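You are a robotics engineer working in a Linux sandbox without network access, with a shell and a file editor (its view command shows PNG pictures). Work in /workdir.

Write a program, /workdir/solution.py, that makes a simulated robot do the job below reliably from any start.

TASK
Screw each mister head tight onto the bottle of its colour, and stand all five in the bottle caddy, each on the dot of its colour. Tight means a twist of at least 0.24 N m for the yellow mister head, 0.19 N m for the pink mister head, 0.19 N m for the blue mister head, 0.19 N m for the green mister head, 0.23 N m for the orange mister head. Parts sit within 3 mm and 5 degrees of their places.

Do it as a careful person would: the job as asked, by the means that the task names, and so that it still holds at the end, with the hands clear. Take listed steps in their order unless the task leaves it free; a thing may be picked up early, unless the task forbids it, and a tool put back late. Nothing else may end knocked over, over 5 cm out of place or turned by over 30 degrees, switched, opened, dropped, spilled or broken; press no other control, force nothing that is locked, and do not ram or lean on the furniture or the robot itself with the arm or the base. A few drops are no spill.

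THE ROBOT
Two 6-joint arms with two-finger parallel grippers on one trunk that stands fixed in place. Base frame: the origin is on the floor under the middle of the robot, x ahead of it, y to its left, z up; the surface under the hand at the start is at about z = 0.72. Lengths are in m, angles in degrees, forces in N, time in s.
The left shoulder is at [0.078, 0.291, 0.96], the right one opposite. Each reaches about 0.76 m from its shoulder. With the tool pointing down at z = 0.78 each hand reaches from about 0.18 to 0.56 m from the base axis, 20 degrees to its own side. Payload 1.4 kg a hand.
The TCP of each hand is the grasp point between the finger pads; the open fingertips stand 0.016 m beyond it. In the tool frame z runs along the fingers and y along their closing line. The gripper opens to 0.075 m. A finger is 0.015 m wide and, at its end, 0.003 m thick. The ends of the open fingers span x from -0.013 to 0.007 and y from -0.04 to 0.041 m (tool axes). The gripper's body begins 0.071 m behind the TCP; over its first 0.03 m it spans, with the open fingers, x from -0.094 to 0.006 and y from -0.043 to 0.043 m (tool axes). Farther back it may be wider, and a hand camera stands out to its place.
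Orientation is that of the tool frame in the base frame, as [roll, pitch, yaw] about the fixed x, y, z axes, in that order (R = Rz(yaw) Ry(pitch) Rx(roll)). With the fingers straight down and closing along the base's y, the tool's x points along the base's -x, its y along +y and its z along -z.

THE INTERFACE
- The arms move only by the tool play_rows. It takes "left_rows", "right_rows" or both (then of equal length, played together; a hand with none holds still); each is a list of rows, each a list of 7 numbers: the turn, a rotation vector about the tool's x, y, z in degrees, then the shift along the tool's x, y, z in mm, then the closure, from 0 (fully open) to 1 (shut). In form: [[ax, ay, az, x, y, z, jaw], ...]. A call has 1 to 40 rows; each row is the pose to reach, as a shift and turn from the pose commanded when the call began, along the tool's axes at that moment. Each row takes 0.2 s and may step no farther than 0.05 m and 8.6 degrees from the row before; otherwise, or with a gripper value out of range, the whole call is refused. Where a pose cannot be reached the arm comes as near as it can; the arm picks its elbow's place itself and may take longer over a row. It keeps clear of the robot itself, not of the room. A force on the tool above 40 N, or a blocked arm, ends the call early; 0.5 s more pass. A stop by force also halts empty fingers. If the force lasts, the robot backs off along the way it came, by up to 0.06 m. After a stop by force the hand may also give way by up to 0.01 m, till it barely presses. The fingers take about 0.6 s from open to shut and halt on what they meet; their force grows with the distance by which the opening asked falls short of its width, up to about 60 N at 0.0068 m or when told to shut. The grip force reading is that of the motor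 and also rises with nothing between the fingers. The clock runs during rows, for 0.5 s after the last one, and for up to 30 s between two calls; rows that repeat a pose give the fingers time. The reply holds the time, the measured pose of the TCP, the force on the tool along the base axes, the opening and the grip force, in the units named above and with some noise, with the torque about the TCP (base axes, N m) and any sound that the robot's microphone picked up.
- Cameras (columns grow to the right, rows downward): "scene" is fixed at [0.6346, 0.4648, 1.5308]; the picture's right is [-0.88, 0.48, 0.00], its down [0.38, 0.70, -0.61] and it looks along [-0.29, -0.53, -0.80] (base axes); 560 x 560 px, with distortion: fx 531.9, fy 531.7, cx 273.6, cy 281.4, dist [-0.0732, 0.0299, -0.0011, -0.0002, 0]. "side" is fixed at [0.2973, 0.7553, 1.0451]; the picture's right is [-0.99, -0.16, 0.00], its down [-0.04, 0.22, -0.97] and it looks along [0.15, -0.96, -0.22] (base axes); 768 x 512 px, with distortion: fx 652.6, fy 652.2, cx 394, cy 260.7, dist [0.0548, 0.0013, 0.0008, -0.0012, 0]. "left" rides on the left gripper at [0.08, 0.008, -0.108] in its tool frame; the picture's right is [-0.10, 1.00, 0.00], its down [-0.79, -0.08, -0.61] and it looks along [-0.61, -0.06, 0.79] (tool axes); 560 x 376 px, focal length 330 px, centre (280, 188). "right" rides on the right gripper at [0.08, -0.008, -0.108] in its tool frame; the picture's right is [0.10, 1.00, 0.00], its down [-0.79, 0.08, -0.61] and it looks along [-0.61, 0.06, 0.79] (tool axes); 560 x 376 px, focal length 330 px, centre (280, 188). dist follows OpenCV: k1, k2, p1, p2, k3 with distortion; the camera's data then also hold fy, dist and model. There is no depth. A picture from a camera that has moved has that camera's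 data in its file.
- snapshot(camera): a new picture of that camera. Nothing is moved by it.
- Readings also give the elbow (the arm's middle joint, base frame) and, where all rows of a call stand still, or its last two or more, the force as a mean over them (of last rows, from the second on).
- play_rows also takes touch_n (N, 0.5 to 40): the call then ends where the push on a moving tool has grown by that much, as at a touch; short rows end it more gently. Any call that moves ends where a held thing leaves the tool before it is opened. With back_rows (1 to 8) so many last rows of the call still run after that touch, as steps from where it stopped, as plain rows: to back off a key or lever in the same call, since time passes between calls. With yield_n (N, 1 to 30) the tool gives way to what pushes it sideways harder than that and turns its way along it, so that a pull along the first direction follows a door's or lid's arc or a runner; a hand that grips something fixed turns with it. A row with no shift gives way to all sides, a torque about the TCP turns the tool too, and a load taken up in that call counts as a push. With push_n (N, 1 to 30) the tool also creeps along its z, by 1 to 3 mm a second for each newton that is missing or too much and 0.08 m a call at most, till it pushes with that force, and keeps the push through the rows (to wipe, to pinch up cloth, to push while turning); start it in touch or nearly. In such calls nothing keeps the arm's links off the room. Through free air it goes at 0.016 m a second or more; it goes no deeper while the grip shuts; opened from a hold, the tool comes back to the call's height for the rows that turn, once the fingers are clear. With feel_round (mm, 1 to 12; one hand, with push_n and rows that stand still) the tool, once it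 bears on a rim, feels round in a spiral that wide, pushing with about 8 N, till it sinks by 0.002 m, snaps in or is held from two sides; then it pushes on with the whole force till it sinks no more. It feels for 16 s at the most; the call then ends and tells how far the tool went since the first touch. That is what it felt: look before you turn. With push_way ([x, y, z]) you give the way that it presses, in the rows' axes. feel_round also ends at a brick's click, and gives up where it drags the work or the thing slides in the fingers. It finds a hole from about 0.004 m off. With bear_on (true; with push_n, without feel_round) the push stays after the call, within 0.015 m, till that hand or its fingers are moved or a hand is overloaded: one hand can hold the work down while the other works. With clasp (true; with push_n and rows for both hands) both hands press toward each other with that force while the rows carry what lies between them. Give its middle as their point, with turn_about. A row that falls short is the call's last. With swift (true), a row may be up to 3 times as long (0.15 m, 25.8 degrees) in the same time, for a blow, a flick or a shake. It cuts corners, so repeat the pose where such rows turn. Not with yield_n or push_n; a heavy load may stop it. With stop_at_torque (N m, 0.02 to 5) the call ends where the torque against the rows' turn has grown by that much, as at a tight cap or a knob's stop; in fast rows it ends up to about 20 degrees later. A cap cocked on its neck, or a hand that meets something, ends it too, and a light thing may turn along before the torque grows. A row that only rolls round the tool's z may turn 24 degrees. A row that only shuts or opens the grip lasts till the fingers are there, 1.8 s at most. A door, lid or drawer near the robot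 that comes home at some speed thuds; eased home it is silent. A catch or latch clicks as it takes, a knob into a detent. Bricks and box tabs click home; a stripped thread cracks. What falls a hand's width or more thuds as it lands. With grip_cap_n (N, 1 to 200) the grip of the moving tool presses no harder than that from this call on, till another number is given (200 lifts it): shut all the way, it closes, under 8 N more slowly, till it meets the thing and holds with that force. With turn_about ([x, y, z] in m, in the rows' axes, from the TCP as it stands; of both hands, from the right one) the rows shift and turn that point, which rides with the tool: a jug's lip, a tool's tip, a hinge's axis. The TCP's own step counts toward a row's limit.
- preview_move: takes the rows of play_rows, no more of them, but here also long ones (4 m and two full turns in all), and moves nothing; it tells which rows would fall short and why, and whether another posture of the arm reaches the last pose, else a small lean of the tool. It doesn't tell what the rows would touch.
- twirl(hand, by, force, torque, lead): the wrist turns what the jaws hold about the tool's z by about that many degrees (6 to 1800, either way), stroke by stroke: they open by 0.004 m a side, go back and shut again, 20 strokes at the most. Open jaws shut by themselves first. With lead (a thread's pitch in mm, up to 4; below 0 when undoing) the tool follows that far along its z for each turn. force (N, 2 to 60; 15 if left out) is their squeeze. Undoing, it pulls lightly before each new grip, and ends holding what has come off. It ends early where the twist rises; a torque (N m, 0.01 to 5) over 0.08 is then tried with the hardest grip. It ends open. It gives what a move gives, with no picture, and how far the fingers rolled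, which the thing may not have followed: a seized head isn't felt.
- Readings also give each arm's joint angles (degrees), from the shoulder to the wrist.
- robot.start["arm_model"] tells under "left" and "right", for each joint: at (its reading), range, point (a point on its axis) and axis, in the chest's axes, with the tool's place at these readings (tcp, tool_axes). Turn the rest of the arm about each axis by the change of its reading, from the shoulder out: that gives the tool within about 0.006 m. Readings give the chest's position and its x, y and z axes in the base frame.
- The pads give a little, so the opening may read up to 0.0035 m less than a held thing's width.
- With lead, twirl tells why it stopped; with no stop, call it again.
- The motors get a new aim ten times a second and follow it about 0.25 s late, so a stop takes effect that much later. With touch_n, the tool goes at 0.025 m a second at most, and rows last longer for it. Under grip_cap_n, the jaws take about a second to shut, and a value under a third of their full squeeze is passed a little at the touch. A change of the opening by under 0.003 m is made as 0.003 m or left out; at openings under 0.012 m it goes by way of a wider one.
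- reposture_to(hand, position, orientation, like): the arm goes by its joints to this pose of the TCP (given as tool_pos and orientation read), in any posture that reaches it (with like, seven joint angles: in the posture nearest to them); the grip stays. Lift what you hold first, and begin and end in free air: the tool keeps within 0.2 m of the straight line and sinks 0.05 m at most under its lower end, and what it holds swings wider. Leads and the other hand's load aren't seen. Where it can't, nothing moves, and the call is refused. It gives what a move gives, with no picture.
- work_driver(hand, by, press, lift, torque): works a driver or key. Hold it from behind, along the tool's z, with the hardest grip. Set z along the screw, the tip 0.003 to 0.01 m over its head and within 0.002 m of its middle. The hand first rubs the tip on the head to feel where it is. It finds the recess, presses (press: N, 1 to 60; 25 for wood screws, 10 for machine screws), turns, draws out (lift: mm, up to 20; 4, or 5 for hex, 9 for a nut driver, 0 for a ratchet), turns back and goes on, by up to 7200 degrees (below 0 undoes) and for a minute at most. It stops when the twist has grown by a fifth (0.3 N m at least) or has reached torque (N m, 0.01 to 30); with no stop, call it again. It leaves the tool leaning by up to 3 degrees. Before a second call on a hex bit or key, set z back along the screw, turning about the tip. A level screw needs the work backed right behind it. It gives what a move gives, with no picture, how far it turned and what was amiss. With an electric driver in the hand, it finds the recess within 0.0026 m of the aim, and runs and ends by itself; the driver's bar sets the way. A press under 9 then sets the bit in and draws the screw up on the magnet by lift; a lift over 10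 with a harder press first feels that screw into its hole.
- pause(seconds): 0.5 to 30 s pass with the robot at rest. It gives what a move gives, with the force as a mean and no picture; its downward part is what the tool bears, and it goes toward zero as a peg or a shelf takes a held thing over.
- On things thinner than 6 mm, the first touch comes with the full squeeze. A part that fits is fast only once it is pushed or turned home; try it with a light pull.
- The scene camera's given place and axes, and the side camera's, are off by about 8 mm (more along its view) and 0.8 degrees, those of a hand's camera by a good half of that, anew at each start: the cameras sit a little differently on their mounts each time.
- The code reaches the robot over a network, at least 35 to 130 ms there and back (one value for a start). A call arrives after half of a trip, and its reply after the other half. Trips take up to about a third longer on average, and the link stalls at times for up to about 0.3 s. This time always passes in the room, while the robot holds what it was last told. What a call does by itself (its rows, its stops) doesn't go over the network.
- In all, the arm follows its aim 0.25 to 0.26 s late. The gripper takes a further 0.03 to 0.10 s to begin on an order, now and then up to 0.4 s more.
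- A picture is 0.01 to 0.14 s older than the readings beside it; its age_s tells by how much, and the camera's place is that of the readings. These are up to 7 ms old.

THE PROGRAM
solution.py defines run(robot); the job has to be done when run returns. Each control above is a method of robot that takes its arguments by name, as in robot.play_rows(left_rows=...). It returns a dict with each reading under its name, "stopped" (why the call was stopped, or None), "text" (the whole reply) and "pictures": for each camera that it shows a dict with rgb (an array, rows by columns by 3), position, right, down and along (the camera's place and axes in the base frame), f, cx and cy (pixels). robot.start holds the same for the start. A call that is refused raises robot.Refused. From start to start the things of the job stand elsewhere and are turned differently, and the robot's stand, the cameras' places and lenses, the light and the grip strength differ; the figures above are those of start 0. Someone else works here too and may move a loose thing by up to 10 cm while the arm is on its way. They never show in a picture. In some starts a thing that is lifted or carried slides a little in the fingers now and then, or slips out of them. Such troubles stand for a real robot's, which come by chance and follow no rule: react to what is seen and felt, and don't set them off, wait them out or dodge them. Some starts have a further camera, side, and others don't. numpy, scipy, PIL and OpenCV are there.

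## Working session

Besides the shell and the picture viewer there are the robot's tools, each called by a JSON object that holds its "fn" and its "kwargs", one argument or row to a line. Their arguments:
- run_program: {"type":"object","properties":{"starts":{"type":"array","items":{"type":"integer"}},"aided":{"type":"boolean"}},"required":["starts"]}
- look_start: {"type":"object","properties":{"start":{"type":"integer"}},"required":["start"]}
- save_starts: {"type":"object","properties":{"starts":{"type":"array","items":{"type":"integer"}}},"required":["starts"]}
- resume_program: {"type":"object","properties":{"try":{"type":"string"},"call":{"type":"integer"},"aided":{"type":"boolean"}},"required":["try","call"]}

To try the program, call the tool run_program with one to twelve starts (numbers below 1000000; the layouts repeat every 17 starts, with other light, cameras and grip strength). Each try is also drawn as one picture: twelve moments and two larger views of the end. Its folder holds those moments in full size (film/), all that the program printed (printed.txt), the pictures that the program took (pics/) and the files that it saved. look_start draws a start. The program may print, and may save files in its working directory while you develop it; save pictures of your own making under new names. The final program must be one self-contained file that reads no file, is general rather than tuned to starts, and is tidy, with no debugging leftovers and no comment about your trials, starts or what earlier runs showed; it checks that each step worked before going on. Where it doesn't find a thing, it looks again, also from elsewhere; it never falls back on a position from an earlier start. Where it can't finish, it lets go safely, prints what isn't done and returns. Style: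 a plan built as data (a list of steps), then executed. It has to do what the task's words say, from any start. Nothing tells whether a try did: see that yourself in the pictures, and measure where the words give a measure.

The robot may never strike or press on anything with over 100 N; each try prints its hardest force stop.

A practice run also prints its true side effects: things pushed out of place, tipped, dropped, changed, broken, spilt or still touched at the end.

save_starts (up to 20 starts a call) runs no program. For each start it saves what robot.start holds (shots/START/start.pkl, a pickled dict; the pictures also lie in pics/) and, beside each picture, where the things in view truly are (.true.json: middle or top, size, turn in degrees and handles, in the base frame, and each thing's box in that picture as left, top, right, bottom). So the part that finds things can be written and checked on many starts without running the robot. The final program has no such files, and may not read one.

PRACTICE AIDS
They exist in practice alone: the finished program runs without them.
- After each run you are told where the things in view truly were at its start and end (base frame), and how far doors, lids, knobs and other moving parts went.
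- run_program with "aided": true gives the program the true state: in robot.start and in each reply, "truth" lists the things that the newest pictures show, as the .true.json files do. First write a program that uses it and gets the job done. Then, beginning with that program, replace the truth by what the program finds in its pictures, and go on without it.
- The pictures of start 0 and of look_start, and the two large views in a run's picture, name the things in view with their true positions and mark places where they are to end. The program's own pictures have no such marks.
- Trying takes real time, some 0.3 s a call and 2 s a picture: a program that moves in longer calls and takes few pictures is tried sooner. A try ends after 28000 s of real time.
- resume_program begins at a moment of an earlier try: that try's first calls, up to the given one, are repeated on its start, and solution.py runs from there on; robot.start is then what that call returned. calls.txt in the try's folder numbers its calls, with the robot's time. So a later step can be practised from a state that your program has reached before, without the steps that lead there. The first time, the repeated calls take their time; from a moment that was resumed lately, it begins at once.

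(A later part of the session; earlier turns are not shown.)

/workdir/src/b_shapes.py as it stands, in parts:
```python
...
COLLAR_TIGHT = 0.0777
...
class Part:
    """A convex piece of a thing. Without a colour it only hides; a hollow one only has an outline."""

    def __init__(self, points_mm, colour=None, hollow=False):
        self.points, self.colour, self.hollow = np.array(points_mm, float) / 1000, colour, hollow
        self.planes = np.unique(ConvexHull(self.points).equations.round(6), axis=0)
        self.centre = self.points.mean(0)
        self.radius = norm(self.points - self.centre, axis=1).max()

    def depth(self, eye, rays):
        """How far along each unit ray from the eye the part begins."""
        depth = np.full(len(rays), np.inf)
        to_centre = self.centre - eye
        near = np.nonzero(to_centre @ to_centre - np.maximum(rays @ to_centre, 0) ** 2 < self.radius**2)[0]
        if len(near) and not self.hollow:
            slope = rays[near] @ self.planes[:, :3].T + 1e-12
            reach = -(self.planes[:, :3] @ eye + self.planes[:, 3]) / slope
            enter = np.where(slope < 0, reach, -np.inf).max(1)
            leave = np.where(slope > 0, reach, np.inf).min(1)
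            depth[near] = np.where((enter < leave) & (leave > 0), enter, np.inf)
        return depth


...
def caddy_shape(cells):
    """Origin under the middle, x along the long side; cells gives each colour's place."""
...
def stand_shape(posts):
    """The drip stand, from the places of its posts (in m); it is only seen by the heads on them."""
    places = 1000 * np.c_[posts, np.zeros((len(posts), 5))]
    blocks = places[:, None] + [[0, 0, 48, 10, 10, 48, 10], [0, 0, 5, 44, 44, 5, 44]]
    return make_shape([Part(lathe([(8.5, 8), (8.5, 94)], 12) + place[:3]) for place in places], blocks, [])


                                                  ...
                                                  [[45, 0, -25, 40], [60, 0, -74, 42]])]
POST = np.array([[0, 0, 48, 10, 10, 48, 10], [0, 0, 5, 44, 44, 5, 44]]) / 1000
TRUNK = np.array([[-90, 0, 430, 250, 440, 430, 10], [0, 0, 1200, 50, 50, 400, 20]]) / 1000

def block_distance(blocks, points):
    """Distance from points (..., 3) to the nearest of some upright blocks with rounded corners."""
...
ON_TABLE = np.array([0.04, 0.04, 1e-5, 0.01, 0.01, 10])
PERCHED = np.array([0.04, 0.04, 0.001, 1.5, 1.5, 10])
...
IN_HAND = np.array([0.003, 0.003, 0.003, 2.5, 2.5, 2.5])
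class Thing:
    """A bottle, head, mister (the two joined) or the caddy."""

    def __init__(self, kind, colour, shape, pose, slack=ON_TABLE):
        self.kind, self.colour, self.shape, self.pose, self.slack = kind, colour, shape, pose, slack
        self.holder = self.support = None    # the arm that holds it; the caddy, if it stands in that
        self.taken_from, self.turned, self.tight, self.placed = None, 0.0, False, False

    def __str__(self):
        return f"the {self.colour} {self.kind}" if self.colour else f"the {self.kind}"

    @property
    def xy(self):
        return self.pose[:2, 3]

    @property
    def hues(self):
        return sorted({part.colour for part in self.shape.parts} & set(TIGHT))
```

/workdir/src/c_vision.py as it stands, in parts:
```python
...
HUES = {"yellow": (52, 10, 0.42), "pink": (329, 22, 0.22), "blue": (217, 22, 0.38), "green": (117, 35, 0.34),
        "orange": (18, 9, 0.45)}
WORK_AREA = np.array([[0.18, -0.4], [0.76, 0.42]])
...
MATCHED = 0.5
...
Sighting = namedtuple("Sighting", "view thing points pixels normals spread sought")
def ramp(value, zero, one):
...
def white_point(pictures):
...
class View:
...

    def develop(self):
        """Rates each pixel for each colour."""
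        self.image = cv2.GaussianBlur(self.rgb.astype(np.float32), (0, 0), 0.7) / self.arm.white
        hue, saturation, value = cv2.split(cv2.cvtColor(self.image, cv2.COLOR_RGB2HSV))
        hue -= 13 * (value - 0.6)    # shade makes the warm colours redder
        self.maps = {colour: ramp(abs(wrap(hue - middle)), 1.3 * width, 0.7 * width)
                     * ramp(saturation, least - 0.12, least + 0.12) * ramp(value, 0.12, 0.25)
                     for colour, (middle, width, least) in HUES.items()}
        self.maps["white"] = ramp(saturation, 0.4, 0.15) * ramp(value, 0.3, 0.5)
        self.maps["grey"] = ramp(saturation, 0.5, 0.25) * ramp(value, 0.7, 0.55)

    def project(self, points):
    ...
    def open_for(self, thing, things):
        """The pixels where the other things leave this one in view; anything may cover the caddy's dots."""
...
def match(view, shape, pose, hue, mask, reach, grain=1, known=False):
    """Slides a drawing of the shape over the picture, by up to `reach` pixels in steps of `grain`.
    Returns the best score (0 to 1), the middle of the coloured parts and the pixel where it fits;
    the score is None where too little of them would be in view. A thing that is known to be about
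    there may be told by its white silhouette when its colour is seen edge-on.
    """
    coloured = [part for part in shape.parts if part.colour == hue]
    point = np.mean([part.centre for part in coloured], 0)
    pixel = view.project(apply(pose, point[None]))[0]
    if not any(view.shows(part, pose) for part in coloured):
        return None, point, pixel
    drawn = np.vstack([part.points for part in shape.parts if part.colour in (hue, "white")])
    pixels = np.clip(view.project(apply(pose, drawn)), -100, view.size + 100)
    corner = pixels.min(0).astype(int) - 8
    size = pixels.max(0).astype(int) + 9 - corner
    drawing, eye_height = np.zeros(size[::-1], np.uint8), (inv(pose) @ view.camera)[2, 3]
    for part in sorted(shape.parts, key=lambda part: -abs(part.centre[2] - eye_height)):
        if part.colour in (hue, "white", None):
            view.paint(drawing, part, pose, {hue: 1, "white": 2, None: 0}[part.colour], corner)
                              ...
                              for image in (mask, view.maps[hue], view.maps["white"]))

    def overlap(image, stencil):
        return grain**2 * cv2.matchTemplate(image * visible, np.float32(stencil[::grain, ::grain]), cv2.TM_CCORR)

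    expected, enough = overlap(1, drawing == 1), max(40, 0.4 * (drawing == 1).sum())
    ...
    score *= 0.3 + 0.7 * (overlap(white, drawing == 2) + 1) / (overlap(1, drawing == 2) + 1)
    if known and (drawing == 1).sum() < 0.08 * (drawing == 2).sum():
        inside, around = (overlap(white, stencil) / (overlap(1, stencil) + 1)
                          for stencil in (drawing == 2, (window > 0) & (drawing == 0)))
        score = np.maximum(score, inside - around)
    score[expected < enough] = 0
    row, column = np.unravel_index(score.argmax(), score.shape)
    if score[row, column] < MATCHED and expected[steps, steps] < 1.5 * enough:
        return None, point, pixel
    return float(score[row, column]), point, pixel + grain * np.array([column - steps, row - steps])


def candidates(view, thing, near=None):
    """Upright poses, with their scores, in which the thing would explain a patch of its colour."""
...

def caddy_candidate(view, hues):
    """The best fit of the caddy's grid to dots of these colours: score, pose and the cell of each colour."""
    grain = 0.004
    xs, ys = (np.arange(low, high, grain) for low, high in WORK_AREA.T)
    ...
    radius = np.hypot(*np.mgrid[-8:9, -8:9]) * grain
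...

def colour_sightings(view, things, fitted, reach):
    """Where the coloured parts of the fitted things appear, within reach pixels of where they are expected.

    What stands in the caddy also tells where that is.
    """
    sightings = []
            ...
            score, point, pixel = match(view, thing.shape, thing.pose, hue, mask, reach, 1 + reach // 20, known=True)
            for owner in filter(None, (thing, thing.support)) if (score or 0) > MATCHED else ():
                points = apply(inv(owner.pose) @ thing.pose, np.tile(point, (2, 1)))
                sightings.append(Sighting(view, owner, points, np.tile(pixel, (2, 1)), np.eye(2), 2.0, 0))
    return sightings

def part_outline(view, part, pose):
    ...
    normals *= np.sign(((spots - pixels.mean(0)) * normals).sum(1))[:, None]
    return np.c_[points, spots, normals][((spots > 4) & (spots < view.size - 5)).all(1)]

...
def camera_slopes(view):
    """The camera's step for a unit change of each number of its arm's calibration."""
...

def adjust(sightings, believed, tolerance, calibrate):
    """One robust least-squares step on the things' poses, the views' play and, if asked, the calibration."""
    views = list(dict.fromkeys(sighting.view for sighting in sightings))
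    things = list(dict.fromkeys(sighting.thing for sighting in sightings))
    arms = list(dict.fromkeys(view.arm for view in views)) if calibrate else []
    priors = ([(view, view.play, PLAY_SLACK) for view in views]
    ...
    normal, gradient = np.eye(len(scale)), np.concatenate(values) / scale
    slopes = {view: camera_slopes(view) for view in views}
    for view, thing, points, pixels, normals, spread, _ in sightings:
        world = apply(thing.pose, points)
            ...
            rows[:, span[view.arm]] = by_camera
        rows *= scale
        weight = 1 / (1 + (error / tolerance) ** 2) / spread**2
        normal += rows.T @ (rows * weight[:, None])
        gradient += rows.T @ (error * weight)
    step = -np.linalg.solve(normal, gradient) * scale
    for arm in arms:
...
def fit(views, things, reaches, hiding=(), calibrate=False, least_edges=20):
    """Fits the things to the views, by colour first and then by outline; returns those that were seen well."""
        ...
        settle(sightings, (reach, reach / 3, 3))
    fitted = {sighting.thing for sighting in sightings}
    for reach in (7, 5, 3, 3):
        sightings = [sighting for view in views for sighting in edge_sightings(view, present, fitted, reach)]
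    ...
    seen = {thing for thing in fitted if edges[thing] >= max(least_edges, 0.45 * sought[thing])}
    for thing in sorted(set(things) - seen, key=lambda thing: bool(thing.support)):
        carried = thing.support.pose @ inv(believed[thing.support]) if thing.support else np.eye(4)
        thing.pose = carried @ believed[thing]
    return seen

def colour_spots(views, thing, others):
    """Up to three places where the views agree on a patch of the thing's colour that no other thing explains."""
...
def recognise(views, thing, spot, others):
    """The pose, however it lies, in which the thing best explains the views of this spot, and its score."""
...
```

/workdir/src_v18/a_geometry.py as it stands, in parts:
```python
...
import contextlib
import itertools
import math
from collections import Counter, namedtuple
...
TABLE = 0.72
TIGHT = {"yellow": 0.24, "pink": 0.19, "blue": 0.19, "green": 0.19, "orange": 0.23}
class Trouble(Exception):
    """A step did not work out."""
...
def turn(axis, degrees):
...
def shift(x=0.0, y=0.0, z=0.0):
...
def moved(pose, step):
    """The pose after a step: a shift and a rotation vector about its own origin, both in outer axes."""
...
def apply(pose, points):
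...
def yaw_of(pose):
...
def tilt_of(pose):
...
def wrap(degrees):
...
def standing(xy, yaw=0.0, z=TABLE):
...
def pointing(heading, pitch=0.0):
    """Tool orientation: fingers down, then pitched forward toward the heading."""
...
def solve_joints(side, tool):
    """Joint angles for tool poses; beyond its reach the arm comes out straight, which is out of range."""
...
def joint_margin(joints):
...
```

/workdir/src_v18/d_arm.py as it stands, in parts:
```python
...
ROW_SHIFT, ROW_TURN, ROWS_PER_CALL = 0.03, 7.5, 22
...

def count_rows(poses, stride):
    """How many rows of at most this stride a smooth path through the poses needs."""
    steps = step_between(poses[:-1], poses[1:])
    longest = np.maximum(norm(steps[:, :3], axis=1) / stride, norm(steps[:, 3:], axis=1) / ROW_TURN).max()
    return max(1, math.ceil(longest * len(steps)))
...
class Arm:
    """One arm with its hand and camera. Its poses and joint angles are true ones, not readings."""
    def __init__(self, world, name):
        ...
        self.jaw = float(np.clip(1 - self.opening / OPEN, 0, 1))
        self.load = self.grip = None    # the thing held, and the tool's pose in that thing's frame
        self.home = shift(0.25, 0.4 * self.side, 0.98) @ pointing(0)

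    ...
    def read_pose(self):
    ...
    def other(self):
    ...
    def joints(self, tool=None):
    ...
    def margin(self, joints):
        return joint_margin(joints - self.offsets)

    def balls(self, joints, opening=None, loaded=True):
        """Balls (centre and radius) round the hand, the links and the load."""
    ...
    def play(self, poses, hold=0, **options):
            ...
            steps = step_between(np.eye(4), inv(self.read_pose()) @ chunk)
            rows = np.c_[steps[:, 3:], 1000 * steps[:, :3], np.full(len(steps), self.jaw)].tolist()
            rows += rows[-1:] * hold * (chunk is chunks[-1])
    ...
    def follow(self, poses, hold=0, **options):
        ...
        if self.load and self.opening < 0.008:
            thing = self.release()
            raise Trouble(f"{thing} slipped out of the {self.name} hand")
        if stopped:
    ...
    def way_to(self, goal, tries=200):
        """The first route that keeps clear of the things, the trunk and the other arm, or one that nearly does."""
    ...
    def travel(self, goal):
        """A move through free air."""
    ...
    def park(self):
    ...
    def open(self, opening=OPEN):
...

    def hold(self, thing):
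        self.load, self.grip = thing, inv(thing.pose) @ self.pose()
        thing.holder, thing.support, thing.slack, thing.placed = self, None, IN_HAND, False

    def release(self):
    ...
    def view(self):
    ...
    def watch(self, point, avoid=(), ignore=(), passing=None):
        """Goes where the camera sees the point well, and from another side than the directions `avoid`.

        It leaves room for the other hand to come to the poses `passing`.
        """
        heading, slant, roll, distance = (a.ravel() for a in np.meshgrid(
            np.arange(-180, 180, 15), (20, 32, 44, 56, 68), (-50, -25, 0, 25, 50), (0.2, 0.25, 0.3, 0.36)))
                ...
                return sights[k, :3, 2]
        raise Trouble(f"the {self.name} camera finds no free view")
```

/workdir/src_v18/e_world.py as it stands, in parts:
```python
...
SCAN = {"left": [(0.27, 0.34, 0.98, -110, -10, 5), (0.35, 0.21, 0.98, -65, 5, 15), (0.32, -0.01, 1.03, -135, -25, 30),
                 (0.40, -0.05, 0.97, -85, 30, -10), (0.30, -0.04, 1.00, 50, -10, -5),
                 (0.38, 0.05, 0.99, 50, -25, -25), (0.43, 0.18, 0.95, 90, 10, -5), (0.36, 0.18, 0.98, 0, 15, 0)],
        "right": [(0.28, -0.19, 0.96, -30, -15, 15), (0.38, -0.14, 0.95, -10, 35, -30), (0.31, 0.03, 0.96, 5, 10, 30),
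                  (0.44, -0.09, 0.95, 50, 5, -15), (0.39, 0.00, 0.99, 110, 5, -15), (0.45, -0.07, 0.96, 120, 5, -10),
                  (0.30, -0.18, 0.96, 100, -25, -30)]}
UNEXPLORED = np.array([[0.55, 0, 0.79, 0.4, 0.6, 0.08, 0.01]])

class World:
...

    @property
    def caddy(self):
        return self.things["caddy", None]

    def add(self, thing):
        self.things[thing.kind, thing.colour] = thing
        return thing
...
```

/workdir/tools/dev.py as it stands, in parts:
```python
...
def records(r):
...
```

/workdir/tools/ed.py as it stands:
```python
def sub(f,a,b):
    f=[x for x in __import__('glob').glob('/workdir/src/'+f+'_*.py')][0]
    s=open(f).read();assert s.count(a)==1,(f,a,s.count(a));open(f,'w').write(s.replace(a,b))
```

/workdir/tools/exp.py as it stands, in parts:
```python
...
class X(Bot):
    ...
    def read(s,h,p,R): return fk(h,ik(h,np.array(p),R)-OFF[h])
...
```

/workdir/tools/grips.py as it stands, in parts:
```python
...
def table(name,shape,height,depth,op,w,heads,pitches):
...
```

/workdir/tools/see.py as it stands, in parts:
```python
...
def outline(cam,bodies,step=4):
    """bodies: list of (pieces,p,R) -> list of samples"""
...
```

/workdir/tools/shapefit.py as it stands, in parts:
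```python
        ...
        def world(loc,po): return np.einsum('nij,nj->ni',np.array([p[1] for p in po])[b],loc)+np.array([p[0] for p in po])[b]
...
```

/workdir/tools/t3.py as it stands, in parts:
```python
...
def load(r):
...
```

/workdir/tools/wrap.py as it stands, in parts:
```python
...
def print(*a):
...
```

```bash
cd /workdir; python - <<'E'
exec(open('/workdir/tools/dev.py').read())
for d in ('017_start111','018_start111'):
    st,R=records(d);o=[]
    for i,(nm,k,r) in enumerate(R):
        if nm!='play_rows': continue
        h='left' if 'left_rows' in k else 'right';q=r[h+'_joint angles']
        if h=='right' and q[4]>76.5: o.append(f'{i+1}:{q[4]:.0f}/{q[6]:.0f}/{norm(r[h+"_moment"]):.2f}')
    print(d,*o)
print(st['arm_model']['right'])
E
python tools/calls.py 018_start111 414 419 | cut -c1-200; grep -h "survey 11" runs/01[678]*/out.txt | sed 's/.*survey 11//' | awk '{print}' | tr -d '[]' | awk '{printf "%s/%s ",$1,$8}'
```

```text
017_start111
018_start111 129:79/-24/0.02 279:77/-48/0.02 281:77/-49/0.04 284:78/-49/0.03 285:78/-49/0.06 286:78/-49/0.07 287:77/-49/0.14 288:78/-49/0.17 291:78/-49/0.22 292:78/-49/0.17 293:78/-49/0.21 294:78/-49/0.17 295:78/-49/0.20 301:77/-49/0.04 396:78/80/0.05 398:78/80/0.08 399:78/80/0.04 400:78/79/0.05 401:78/79/0.04 404:78/80/0.04 405:78/80/0.04 406:78/80/0.05 416:78/80/0.20 419:82/28/0.03
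{'at': [-32.98, 4.6, 0.0, 90.14, 85.16, 90.49, -32.87], 'range': [[-148.0, 173.0], [-88.0, 118.0], [0.0, 0.0], [2.0, 175.0], [-88.0, 88.0], [2.0, 178.0], [-118.0, 118.0]], 'point': [[0.06, -0.3, -0.0409], [0.0768, -0.3109, 0.0], [0.0768, -0.3109, 0.0], [0.0945, -0.3224, 0.2632], [0.3035, -0.458, 0.3027], [0.3368, -0.4796, 0.2288], [0.3035, -0.4584, 0.1934]], 'axis': [[0.0, 0.0, 1.0], [0.5443, 0.8389, 0.0], [0.0, 0.0, 0.0], [0.5443, 0.8389, 0.0], [0.5443, 0.8389, 0.0], [-0.8389, 0.5443, -0.0018], [-0.0031, -0.0081, -1.0]], 'slides': [False, False, False, False, False, False, False], 'tcp': [0.2591, -0.4594, 0.0626], 'tool_axes': [[-1.0, 0.0019, 0.0031], [0.0018, 1.0, -0.0081], [-0.0031, -0.0081, -1.0]]}
414 snap left []
415 r 1 [0.  0.  0.  0.  0.  0.  0.4]  -> [355.5 116.9 852.7] [174.2, -0.4, 149.4] F [-1.6, -1.5, -0.4] M [0.03, 0.01, -0.01] w 0.042 
416 r 6 [  0.   -0.   -0.   -0.4   5.2 -54.7   0.4]  -> [366.  128.6 911.6] [170.1, 0.3, 149.4] F [-3.2, -3.8, -1.8] M [0.15, -0.13, -0.02] w 0.042 
417 snap right []
418 snap left []
419 r 12 [   4.5   -4.   -15.5 -215.4 -234.5 -110.2    0.4]  -> [ 417.3 -204.1  990.3] [179.2, 3.8, 164.5] F [2.5, 0.6, 0.5] M [-0.01, 0.02, 0.02] w 0.042 
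3.5/-1.7 -0.2/0.2 -1.8/-0.8 -3.5/-0.7 -1.1/-3. -3.4/2.1 1.1/0.8 1.3/-3.3 0.9/5.4 -2.3/-1. 3.5/3.3 1.5/-1.5 -2.5/0.1 -1./3.2 -0.4/2.2 -3.6/0.1 0.8/5.5 -1.1/3.4 -0.2/2.1 -3.3/0.2 1.1/-1.5 3.4/-1.5 -0.2/0.3 -1.9/-0.9 -3.5/-0.9 -1./-3.1 -3.2/2.4 1./0.7 
```

```bash
cd /workdir; python - <<'E'
exec(open('/workdir/tools/ed.py').read())
# ---- shapes
sub('b','''POST = np.array([[0, 0, 48, 10, 10, 48, 10], [0, 0, 5, 44, 44, 5, 44]]) / 1000
''','')
sub('b','''    """The drip stand, from the places of its posts (in m); it is only seen by the heads on them."""''','''    """The drip stand, from the places of its posts (in m)."""''')
sub('b','''    """A bottle, head, mister (the two joined) or the caddy."""''','''    """A bottle, head, mister (the two joined), the drip stand or the caddy."""''')
sub('b','''        self.holder = self.support = None    # the arm that holds it; the caddy, if it stands in that
        self.taken_from, self.turned, self.tight, self.placed = None, 0.0, False, False
''','''        self.holder = self.taken_from = None    # the arm that holds it, and where that found it
        self.support = self.berth = None        # the caddy once it stands on its dot, and its pose in that
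        self.turned, self.tight, self.fallen = 0.0, False, False
''')
sub('b','''    @property
    def xy(self):''','''    @property
    def key(self):
        return self.kind, self.colour

    @property
    def xy(self):''')
# ---- vision
sub('c','''    if known and (drawing == 1).sum() < 0.08 * (drawing == 2).sum():
        inside, around = (overlap(white, stencil) / (overlap(1, stencil) + 1)
                          for stencil in (drawing == 2, (window > 0) & (drawing == 0)))
        score = np.maximum(score, inside - around)
    score[expected < enough] = 0
''','''    score[expected < enough] = 0
    if known and (drawing == 1).sum() < 0.08 * (drawing == 2).sum():
        inside, around = (overlap(white, stencil) / (overlap(1, stencil) + 1)
                          for stencil in (drawing == 2, (window > 0) & (drawing == 0)))
        score = np.maximum(score, (inside - around) * (overlap(1, drawing == 2) > 0.5 * (drawing == 2).sum()))
''')
sub('c','''    """Where the coloured parts of the fitted things appear, within reach pixels of where they are expected.

    What stands in the caddy also tells where that is.
    """''','''    """Where the coloured parts of the fitted things appear, within reach pixels of where they are expected."""''')
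sub('c','''            for owner in filter(None, (thing, thing.support)) if (score or 0) > MATCHED else ():
                points = apply(inv(owner.pose) @ thing.pose, np.tile(point, (2, 1)))
                sightings.append(Sighting(view, owner, points, np.tile(pixel, (2, 1)), np.eye(2), 2.0, 0))
''','''            if (score or 0) > MATCHED:
                sightings.append(Sighting(view, thing, np.array([point] * 2), np.array([pixel] * 2), np.eye(2), 2, 0))
''')
sub('c','''    return np.c_[points, spots, normals][((spots > 4) & (spots < view.size - 5)).all(1)]''','''    usable = ((spots > 4) & (spots < view.size - 5)).all(1) & ~(part.hollow & (points[:, 2] < part.centre[2]))
    return np.c_[points, spots, normals][usable]''')
sub('b','a hollow one only has an outline.','of a hollow one only the rim is seen.')
sub('c','''    things = list(dict.fromkeys(sighting.thing for sighting in sightings))
''','''    things = sighted(sightings)
''')
sub('c','''def adjust(sightings''','''def sighted(sightings):
    """The things in the sightings, and the caddy if one of them stands in that."""
    return list(dict.fromkeys(thing for sighting in sightings
                              for thing in (sighting.thing, sighting.thing.support) if thing))


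def adjust(sightings''')
sub('c','''    slopes = {view: camera_slopes(view) for view in views}
''','''    slopes, terms = {view: camera_slopes(view) for view in views}, []
''')
sub('c','''        rows *= scale
        weight = 1 / (1 + (error / tolerance) ** 2) / spread**2
        normal += rows.T @ (rows * weight[:, None])
        gradient += rows.T @ (error * weight)
''','''        terms.append((rows * scale, error, spread))
    for thing in filter(lambda thing: thing.support, things):    # it keeps its place in the caddy, counted in mm
        lever, rows = thing.support.pose[:3, :3] @ thing.berth[:3, 3], np.zeros((2, len(scale)))
        rows[:, span[thing]] = np.eye(2, 6)
        rows[:, span[thing.support]] = -np.c_[np.eye(2, 3), np.radians(np.cross(lever, np.eye(2, 3)))]
        terms.append((1000 * rows * scale, 1000 * (thing.xy - thing.support.xy - lever[:2]), 0.4))
    for rows, error, spread in terms:
        weight = 1 / (1 + (error / tolerance) ** 2) / spread**2
        normal += rows.T @ (rows * weight[:, None])
        gradient += rows.T @ (error * weight)
''')
sub('c','''    fitted = {sighting.thing for sighting in sightings}
''','''    fitted = sighted(sightings)
''')
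sub('c','''    for thing in sorted(set(things) - seen, key=lambda thing: bool(thing.support)):
        carried = thing.support.pose @ inv(believed[thing.support]) if thing.support else np.eye(4)
        thing.pose = carried @ believed[thing]
''','''    seen |= {support for support, count in Counter(thing.support for thing in seen).items() if support and count > 1}
    for thing in sorted(set(things) - seen, key=lambda thing: bool(thing.support)):
        thing.pose = thing.support.pose @ thing.berth if thing.support else believed[thing]
''')
# ---- arm
sub('d','''        self.load = self.grip = None    # the thing held, and the tool's pose in that thing's frame
''','''        self.load = self.grip = self.how = None    # the thing held, the tool's pose in its frame, the grasp
''')
sub('d','''        return joint_margin(joints - self.offsets)
''','''        """How far the readings are from the ends of their ranges, or the joints themselves from their stops."""
        return np.minimum(joint_margin(joints - self.offsets),
                          joint_margin(solve_joints(self.side, self.pose(joints))) + 2)
''')
sub('d','''            rows = np.c_[steps[:, 3:]''','''            lead_in = count_rows(np.array([self.read_pose(), chunk[0]]), ROW_SHIFT, 8.4)
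            steps = np.vstack([np.linspace(0, steps[0], lead_in + 1)[1:-1], steps])
            rows = np.c_[steps[:, 3:]''')
sub('d','def count_rows(poses, stride):','def count_rows(poses, stride, degrees=ROW_TURN):')
sub('d','axis=1) / ROW_TURN).max()','axis=1) / degrees).max()')
sub('d','''            thing = self.release()
            raise Trouble(f"{thing} slipped out of the {self.name} hand")''','''            raise self.world.lose(self.release(), f"slipped out of the {self.name} hand")''')
sub('d','''    def hold(self, thing):
        self.load, self.grip = thing, inv(thing.pose) @ self.pose()
        thing.holder, thing.support, thing.slack, thing.placed = self, None, IN_HAND, False
''','''    def hold(self, thing, how):
        self.load, self.grip, self.how = thing, inv(thing.pose) @ self.pose(), how
        thing.holder, thing.support, thing.slack = self, None, IN_HAND
''')
s=open('src/e_world.py').read()
head=s[:s.index('UNEXPLORED')]
open('src/e_world.py','w').write(head+'''SCAN_OFFSETS = ((0, 0, 0), (0.05, 0, -0.01), (-0.04, 0, 0.02))
UNEXPLORED = [0.55, 0, 0.79, 0.4, 0.6, 0.08, 0.01]


class World:
    """The robot, its latest readings and what is known of the things on the table."""

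    def __init__(self, robot):
        self.robot, self.reply = robot, robot.start
        self.left, self.right = Arm(self, "left"), Arm(self, "right")
        self.arms, self.fixed_blocks = (self.left, self.right), TRUNK
        self.things, self.cells, self.near_edge = {}, {}, None
        self.lost = [Thing(kind, colour, shape(colour), standing(WORK_AREA.mean(0)), slack) for colour in TIGHT
                     for kind, shape, slack in (("bottle", bottle_shape, ON_TABLE), ("head", head_shape, PERCHED))]
        self.scan_offsets = itertools.cycle(SCAN_OFFSETS)

    def the(self, kind, colour=None):
        if (kind, colour) not in self.things:
            raise Trouble(f"the {kind} has not been found")
        return self.things[kind, colour]

    def add(self, thing):
        self.things[thing.key] = thing
        self.lost = [other for other in self.lost if other is not thing]
        return thing

    def lose(self, thing, why="is not where it was"):
        """Forgets where the thing is, and returns the trouble to raise for that."""
        self.lost.append(self.things.pop(thing.key))
        thing.support = None
        return Trouble(f"{thing} {why}")

    def seated(self, colour):
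        """Whether the head of that colour sits on its bottle's neck."""
        offset = (inv(self.the("bottle", colour).pose) @ self.the("head", colour).pose)[:3, 3]
        return norm(offset[:2]) < 0.006 and abs(offset[2] - COLLAR_TIGHT) < 0.009

    def call(self, control, **arguments):
        """Runs a control, keeps its readings and returns why it was stopped, or None."""
        try:
            self.reply = getattr(self.robot, control)(**arguments)
        except self.robot.Refused as refusal:
            raise Trouble(f"a move was refused: {refusal}") from refusal
        for arm in self.arms:
            if arm.load:
                arm.load.pose = arm.pose() @ inv(arm.grip)
        return self.reply["stopped"]

    def room_for(self, balls, ignore=()):
        """The least gap between sets of balls (..., n, 4) and whatever stands still."""
        centres = balls[..., :3]
        distance = np.minimum(block_distance(self.fixed_blocks, centres), centres[..., 2] - TABLE)
        for thing in self.things.values():
            if thing not in ignore and not thing.holder:
                local = apply(inv(thing.pose), centres)
                near = norm(local, axis=-1) < 0.24
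                distance[near] = np.minimum(distance[near], block_distance(thing.shape.blocks, local[near]))
        return (distance - balls[..., 3]).min(-1, initial=1)

    @contextlib.contextmanager
    def keeping_out_of(self, block):
        self.fixed_blocks = np.vstack([TRUNK, block])
        try:
            yield
        finally:
            self.fixed_blocks = TRUNK

    def free_arms(self):
        return [arm for arm in self.arms if not arm.load]

    def scan(self):
        """Pictures of the whole table by the free hands, each time from slightly other places."""
        views, offset = [], next(self.scan_offsets)
        with self.keeping_out_of(UNEXPLORED):
            for arm in self.free_arms():
                arm.other.park()
                arm.open()
                for *position, heading, pitch, roll in SCAN[arm.name]:
                    pose = shift(*np.add(position, offset)) @ pointing(heading, pitch) @ turn(X, -roll)
                    if arm.margin(arm.joints(pose)) > 3 and arm.way_to(pose):
                        arm.travel(pose)
                        views.append(arm.view())
                if arm.white is None:
                    arm.white = white_point([view.rgb for view in views if view.arm is arm])
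        return views

    def survey(self):
        """Finds the things as they were set out, and calibrates both arms and their cameras."""
        views = []
        for _ in SCAN_OFFSETS:
            views += self.scan()
            self.discover(views)
            seen = fit(views, list(self.things.values()), (60, 24, 8), calibrate=True)
            for thing in set(self.things.values()) - seen:
                self.lose(thing)
            self.lost = [thing for thing in self.lost if thing.kind != "caddy"]
            if not self.lost and ("caddy", None) in self.things:
                break
        self.near_edge = min(thing.xy[0] for thing in (self.the("caddy"), *self.things.values())) - 0.005
        posts = np.array([thing.xy for thing in self.things.values() if thing.kind == "head"])
        if len(posts):
            self.add(Thing("stand", None, stand_shape(posts - posts.mean(0)), standing(posts.mean(0))))

    def discover(self, views):
        """Adds each missing thing, upright, where most of the views agree on it."""
        if ("caddy", None) not in self.things:
            score, pose, self.cells = max((caddy_candidate(view) for view in views), key=lambda c: c[0])
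            if score > MATCHED:
                self.add(Thing("caddy", None, caddy_shape(self.cells), pose))
        for thing in self.lost:
            found = [c for view in views for c in candidates(view, thing) if c[0] > MATCHED]
            if found:
                scores, poses = (np.array(column) for column in zip(*found))
                agree = norm(poses[:, None, :2, 3] - poses[:, :2, 3], axis=2) < 0.04
                agree &= abs(wrap(yaw_of(poses)[:, None] - yaw_of(poses))) < 40
                thing.pose = poses[(agree @ (scores - 0.45) ** 2 + 0.1 * scores).argmax()]
                self.add(thing)

    def look(self, *arms, wanted=()):
        """Takes a picture with each arm and returns the things seen in them.

        Those that are wanted or held are brought up to date, others only where they have been moved.
        """
        views, things = [arm.view() for arm in arms], list(self.things.values())
        before = {thing: thing.pose for thing in things}
        seen = fit(views, things, (28, 8))
        missed = [thing for thing in things if thing not in seen and thing.colour
                  and not (thing.holder or thing.support or thing.fallen)
                  and (thing in wanted or thing.kind != "head" and any(self.in_plain_view(v, thing) for v in views))]
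        if [thing for thing in missed if self.find_again(views, thing)]:
            seen |= fit(views, things, (14, 6), least_edges=45)
        displaced = {thing for thing in seen if norm(thing.xy - before[thing][:2, 3]) > 0.015}
        updated = {thing for thing in seen if thing.holder or thing in wanted or thing in displaced}
        for thing in things:
            if thing not in updated and thing.support not in updated:
                thing.pose = before[thing]
        for thing in displaced & set(wanted):
            if thing.kind == "head" and not (thing.holder or thing.fallen):
                self.follow_stand(thing, before[thing])
        for arm in self.arms:
            if arm.load in seen:
                arm.grip = inv(arm.load.pose) @ arm.pose()
        return seen

    def follow_stand(self, head, old_pose):
        """A head found upright away from its post has gone there with the stand and the heads still in it."""
        stand = self.the("stand")

        def on_post(pose):
            return block_distance(stand.shape.blocks, (inv(stand.pose) @ pose)[:3, 3]) < 0

        if on_post(old_pose) and not on_post(head.pose):
            others = [thing for thing in self.things.values()
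                      if thing.kind == "head" and not thing.holder and on_post(thing.pose)]
            for thing in [stand, *others]:
                thing.pose = shift(*head.xy - old_pose[:2, 3]) @ thing.pose

    def in_plain_view(self, view, thing):
        mask = view.open_for(thing, self.things.values())
        return match(view, thing.shape, thing.pose, thing.colour, mask, 0)[0] is not None

    @staticmethod
    def find_again(views, thing):
        """Searches the views for a thing that stands elsewhere, and moves it there if it is found."""
        found = [c for view in views for c in candidates(view, thing, near=thing.xy)]
        score, pose = max(found, key=lambda c: c[0], default=(0, None))
        if score > 0.62:
            thing.pose = pose
        return score > 0.62

    def viewpoints(self, point, ignore=()):
        """Takes the free hands to four views of the point, one after the other, and yields the arm each time."""
        tried, arms = [], sorted(self.free_arms(), key=lambda arm: -arm.side * point[1])
        for arm in (arm for arm in arms for _ in range(4 // len(arms))):
            arm.other.park()
            arm.open()
            direction = arm.watch(point, tried, ignore)
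            if direction is not None:
                tried.append(direction)
                yield arm

    def search(self, thing, *along):
        """Looks for a thing, and others along with it, from several sides."""
        for arm in self.viewpoints(thing.pose[:3, 3] + [0, 0, 0.03], [thing]):
            if self.look(arm, wanted=[thing, *along]) >= {thing, *along}:
                return
        raise self.lose(thing)

    def locate(self, thing):
        """Finds a lost thing anywhere on the table, however it lies."""
        for arm in self.arms:
            arm.park()
        views, others = self.scan(), list(self.things.values())
        if thing.kind == "caddy":
            group = [thing, *(other for other in others if other.support)]
            if thing in fit(views, group, (130, 60, 24, 8), hiding=set(others) - set(group)):
                return self.add(thing)
        for spot in colour_spots(views, thing, others) if thing.colour else ():
            with self.keeping_out_of([*spot, 0.07, 0.07, 0.04, 0.07]):
                views = [arm.view() for arm in self.viewpoints(spot)]
            for closer in colour_spots(views, Thing(*thing.key, thing.shape, shift(*spot)), others)[:1]:
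                score, pose = recognise(views, thing, closer, others)
                print("   recognise", thing, score, pose[:3, 3], tilt_of(pose))
                if score > 0.55:
                    thing.pose, thing.slack, thing.fallen = pose, PERCHED, tilt_of(pose) > 12
                    return self.add(thing)
        raise Trouble(f"{thing} was not found")


''')
sub('c','def caddy_candidate(view, hues):','def caddy_candidate(view):')
sub('c','''    """The best fit of the caddy's grid to dots of these colours: score, pose and the cell of each colour."""
    grain = 0.004''','''    """The best fit of the caddy's grid to the coloured dots: score, pose and the cell of each colour."""
    grain, hues = 0.004, list(TIGHT)''')
sub('c','''    def develop(self):
        """Rates each pixel for each colour."""
        self.image = cv2.GaussianBlur(self.rgb.astype(np.float32), (0, 0), 0.7) / self.arm.white
''','''    @functools.cached_property
    def image(self):
        return cv2.GaussianBlur(self.rgb.astype(np.float32), (0, 0), 0.7) / self.arm.white

    @functools.cached_property
    def maps(self):
        """Rates each pixel for each colour."""
''')
sub('c','''        self.maps = {colour: ramp(abs(wrap(hue - middle)), 1.3 * width, 0.7 * width)
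                     * ramp(saturation, least - 0.12, least + 0.12) * ramp(value, 0.12, 0.25)
                     for colour, (middle, width, least) in HUES.items()}
        self.maps["white"] = ramp(saturation, 0.4, 0.15) * ramp(value, 0.3, 0.5)
        self.maps["grey"] = ramp(saturation, 0.5, 0.25) * ramp(value, 0.7, 0.55)
''','''        maps = {colour: ramp(abs(wrap(hue - middle)), 1.3 * width, 0.7 * width)
                * ramp(saturation, least - 0.12, least + 0.12) * ramp(value, 0.12, 0.25)
                for colour, (middle, width, least) in HUES.items()}
        return {**maps, "white": ramp(saturation, 0.4, 0.15) * ramp(value, 0.3, 0.5),
                "grey": ramp(saturation, 0.5, 0.25) * ramp(value, 0.7, 0.55)}
''')
sub('a','import itertools\n','import functools\nimport itertools\n')
sub('d','''        """Goes where the camera sees the point well, and from another side than the directions `avoid`.

        It leaves room for the other hand to come to the poses `passing`.
''','''        """Goes where the camera sees the point well, and from another side than the directions `avoid`.

        It leaves room for the other hand to come to the poses `passing`.
        Returns the direction of the view, or None if there is none.
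''')
sub('d','''        raise Trouble(f"the {self.name} camera finds no free view")''','''        return None''')
E
grep -n "watch(" src/*.py
```

```text
src/d_arm.py:211:    def watch(self, point, avoid=(), ignore=(), passing=None):
src/e_world.py:186:            direction = arm.watch(point, tried, ignore)
src/f_carry.py:146:    def watch():
src/f_carry.py:148:        tried.append(arm.other.watch(goal()[:3, 3] + [0, 0, 0.04], tried, [support], passing))
src/f_carry.py:150:    watch()
src/f_carry.py:161:                watch()
src/g_job.py:82:        tried.append(world.left.watch(hanging[:3, 3] + [0, 0, 0.03], tried, [bottle], [tool, tool - TRIAL_LIFT * UP]))
src/g_job.py:226:            tried.append(arm.watch(middle + [0, 0, 0.05], tried, [world.caddy, *unchecked]))
```

```bash
cd /workdir; ls src src_v18 tools; wc -l src/*; cat tools/build.py; cat tools/wrap.py
```

```text
src:
a_geometry.py
b_shapes.py
c_vision.py
d_arm.py
e_world.py
f_carry.py
g_job.py

src_v18:
a_geometry.py
b_shapes.py
c_vision.py
d_arm.py
e_world.py
f_carry.py
g_job.py

tools:
air.py
body.py
build.py
cad1.py
calls.py
design.py
dev.py
dog.py
drops.py
ed.py
exp.py
fake.py
fake2.py
fake3.py
fitmodel.py
gain.py
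grips.py
kin0.py
lib.py
mk.sh
mont.py
ortho.py
pba.py
pic.py
rec1.py
see.py
sfm.py
shapefit.py
sum.py
sv.py
t1.py
t2.py
t3.py
t4.py
t5.py
t6.py
t7.py
t8.py
t9.py
vec.py
viz.py
wrap.py
zs.py
  124 src/a_geometry.py
  194 src/b_shapes.py
  447 src/c_vision.py
  241 src/d_arm.py
  218 src/e_world.py
  167 src/f_carry.py
  308 src/g_job.py
 1699 total
import sys,glob,base64,os
s=''.join(open(f).read() for f in sorted(glob.glob('/workdir/src/[a-z]_*.py')))
if sys.argv[1:]!=['final']:
    w=open('/workdir/tools/wrap.py').read()
    if sys.argv[1:]:
        f=glob.glob(f'/workdir/runs/{sys.argv[1]}*/state_*_{sys.argv[2]}.pkl');f=sorted(f,key=lambda x:int(x.split('_')[-2]))[int(sys.argv[3]) if sys.argv[3:] else 0];n=int(f.split('_')[-2])
        w=w.replace('_STATE=None',f'_STATE=({sys.argv[2]},{base64.b64encode(open(f,"rb").read())!r},{n})');print('resume',f.split('/')[-2],'call',n)
    s+=w
compile(s,'solution','exec');open('/workdir/solution.py','w').write(s)


import pickle as _pk, builtins as _bi, threading as _th, os as _os, traceback as _tb, time as _tm, sys as _sy, io as _io, base64 as _b64
np.set_printoptions(precision=3,suppress=True,linewidth=200,legacy='1.25')
_STATE=None
def print(*a):
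    h,REC.head=REC.head,None
    if h: print(*h)
    with open('out.txt','a') as f: _bi.print(REC.n,*[round(x,4) if isinstance(x,float) else x for x in a],file=f)
class _Rec:
    def __init__(s,robot): s.robot=robot;s.start=robot.start;s.Refused=robot.Refused;s.n=0;s.f=open('rec.pkl','wb');_pk.dump(robot.start,s.f);s.truth={t['name']:t for t in robot.start.get('truth') or []};s.gauge=np.eye(4);s.live=0;s.drop=None;s.head=None;s.odn=0
    def __getattr__(s,name):
        def f(**k):
            d=s.drop
            if d and name=='play_rows' and d[0].load and d[0].name+'_rows' in k and 'push_n' not in k:
                key=d[0].name+'_rows';rows=[list(x) for x in k[key]];i=max(0,int(d[1]/.2));d[1]-=.2*len(rows)+.5
                if i<len(rows):
                    s.drop=None;rows=rows[:i+3]
                    for x in rows[i:]: x[6]=max(0,1-(d[0].opening+.02)/OPEN)
                    print('   INJECT drop of',d[0].load,'row',i);f(**{**k,key:rows})
                    return dict(f(**{key:[[0]*6+[1.]]*2}),stopped='the held thing left the tool')
            r=getattr(s.robot,name)(**k);s.n+=1;_pk.dump((name,k,r),s.f);s.f.flush()
            if name=='snapshot': s.truth.update({t['name']:t for t in r.get('truth') or []})
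            if r.get('stopped'): print('   stopped:',r['stopped'][:110])
            for l in r.get('text','').split('\n'):
                if 'sound' in l or 'heard' in l: print('   ',l[:120])
            return r
        return f
def _err(th):
    """believed minus true centre (mm), with the true tilt"""
    out=[]
    for kind in {'mister':('bottle','head')}.get(th.kind,(th.kind,)):
        t=REC.truth.get('bottle caddy' if kind=='caddy' else f'{th.colour} mister {kind}')
        if not t: return None
        c={'caddy':[0,0,.02],'bottle':[0,0,.0458],'head':[.012,0,-.0077+(th.kind=='mister')*(COLLAR_TIGHT if th.tight else .081)]}[kind]
        out.append((apply(th.pose,np.array([c]))[0],np.array(t['centre']),t))
    return out
_survey=World.survey
def _sv(w):
    _survey(w)
    P=[e[0] for e in map(_err,w.things.values()) if e]
    if len(P)>3:
        A,B=np.array([p[0][:2] for p in P]),np.array([p[1][:2] for p in P]);a,b=A-A.mean(0),B-B.mean(0)
        R=turn(Z,np.degrees(np.arctan2((a[:,0]*b[:,1]-a[:,1]*b[:,0]).sum(),(a*b).sum())));REC.gauge=shift(*B.mean(0))@R@shift(*-A.mean(0))
        print('survey err',(norm(apply(REC.gauge,np.array([p[0] for p in P]))[:,:2]-B,axis=1)*1000).round(1))
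    print('survey',len(w.things),*[(a.calibration*([1]*6+([1000]*3+[1]*3)*2)).round(1)[[3,4,5,6,7,8,12]] for a in w.arms])
World.survey=_sv
_look=World.look
def _lk(w,*arms,wanted=()):
    before={t:t.pose for t in w.things.values()}
    seen=_look(w,*arms,wanted=wanted);o=[]
    for t in w.things.values():
        d=step_between(before[t],t.pose)
        if t.holder or t in wanted or norm(d[:3])>.004:
            s=f"{(t.colour or '')[:2]}-{t.kind[0]}{'*' if t.holder else ''}"
            if t not in seen: o.append(s+' UNSEEN');continue
            s+=f" d{(d[:3]*1000).round(1)}"+(f" tilt {tilt_of(t.pose):.1f}" if t.kind!='caddy' else '')
            for b,c,tt in _err(t) or []: s+=f" e{((apply(REC.gauge,b[None])[0]-c)*1000).round(1)}"
            if _err(t) and t.kind!='caddy': s+=f" T{tt['tilt']}"
            o.append(s.replace('[ ','[').replace('  ',' ').replace('  ',' '))
    print('  ',_sy._getframe(1).f_code.co_name,''.join(a.name[0] for a in arms),' | '.join(o))
    return seen
World.look=_lk
_sic=stand_in_caddy
def _od(w,m):
    t,c=REC.truth.get(f'{m.colour} mister bottle'),REC.truth.get('bottle caddy')
    if t and c and _sy._getframe(1).f_code.co_name=='stand_in_caddy' and getattr(REC,'odn')!=REC.n:
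        REC.odn=REC.n;yaw=c['yaw']+180*(abs(wrap(c['yaw']-yaw_of(w.caddy.pose)))>90)
        print('   vec',*((m.xy-dot(w,m.colour)[:2,3])*1000).round(2),*((np.array(t['centre'][:2])-apply(standing(c['centre'],yaw),np.array([[*w.cells[m.colour],0]]))[0,:2])*1000).round(2))
    return _od0(w,m)
_od0,off_dot=off_dot,_od
_pu=pick_up
def pick_up(w,th,plan):
    held=th.holder;c=_pu(w,th,plan);T=c.goal@c.grip@DOWN
    print('   carry',c.arm.name,'held' if held else '',f'pitch {tilt_of(T):.0f} twist {c.twist} cost {c.cost:.2f} w {c.arm.opening} goal',c.goal[:2,3],f'heading {yaw_of(T):.0f}');return c
class _P(_pk.Pickler):
    def persistent_id(s,o):
        if o is REC: return 'REC'
        if isinstance(o,type) and o.__name__ in('World','Arm','Thing','Part','Shape','View'): return o.__name__
class _U(_pk.Unpickler):
    def persistent_load(s,p): return globals()[p]
if _STATE:
    def _init(w,robot):
        w0,REC.gauge,REC.truth=_U(_io.BytesIO(_b64.b64decode(_STATE[1]))).load();w.__dict__.update(w0.__dict__);REC.n=_STATE[2]
        for a in w.arms: a.world=w
    World.__init__=_init
def _wrap(i,step):
    def action(w,c):
        if _STATE and i<_STATE[0] and not REC.live: return
        REC.live=1
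        if i:
            with open(f'state_{REC.n}_{i}.pkl','wb') as f: _P(f).dump((w,REC.gauge,REC.truth))
        REC.head=('##',i,step.action.__name__,c,'t',w.reply['t']);n=REC.n
        step.action(w,c)
        if REC.n==n and i: _os.remove(f'state_{n}_{i}.pkl')
    action.__name__=step.action.__name__
    return step._replace(action=action)
PLAN=[_wrap(i,s) for i,s in enumerate(PLAN)];survey=PLAN[0].action
_run=run
def run(robot):
    global REC
    t=_th.Timer(2400,lambda:_os._exit(3));t.daemon=True;t.start()
    REC=_Rec(robot);t0=_tm.time()
    try: _run(REC)
    except Exception: print(_tb.format_exc()[-900:])
    finally: print('calls',REC.n,'real',round(_tm.time()-t0),'cpu',round(_tm.process_time()));t.cancel()
```

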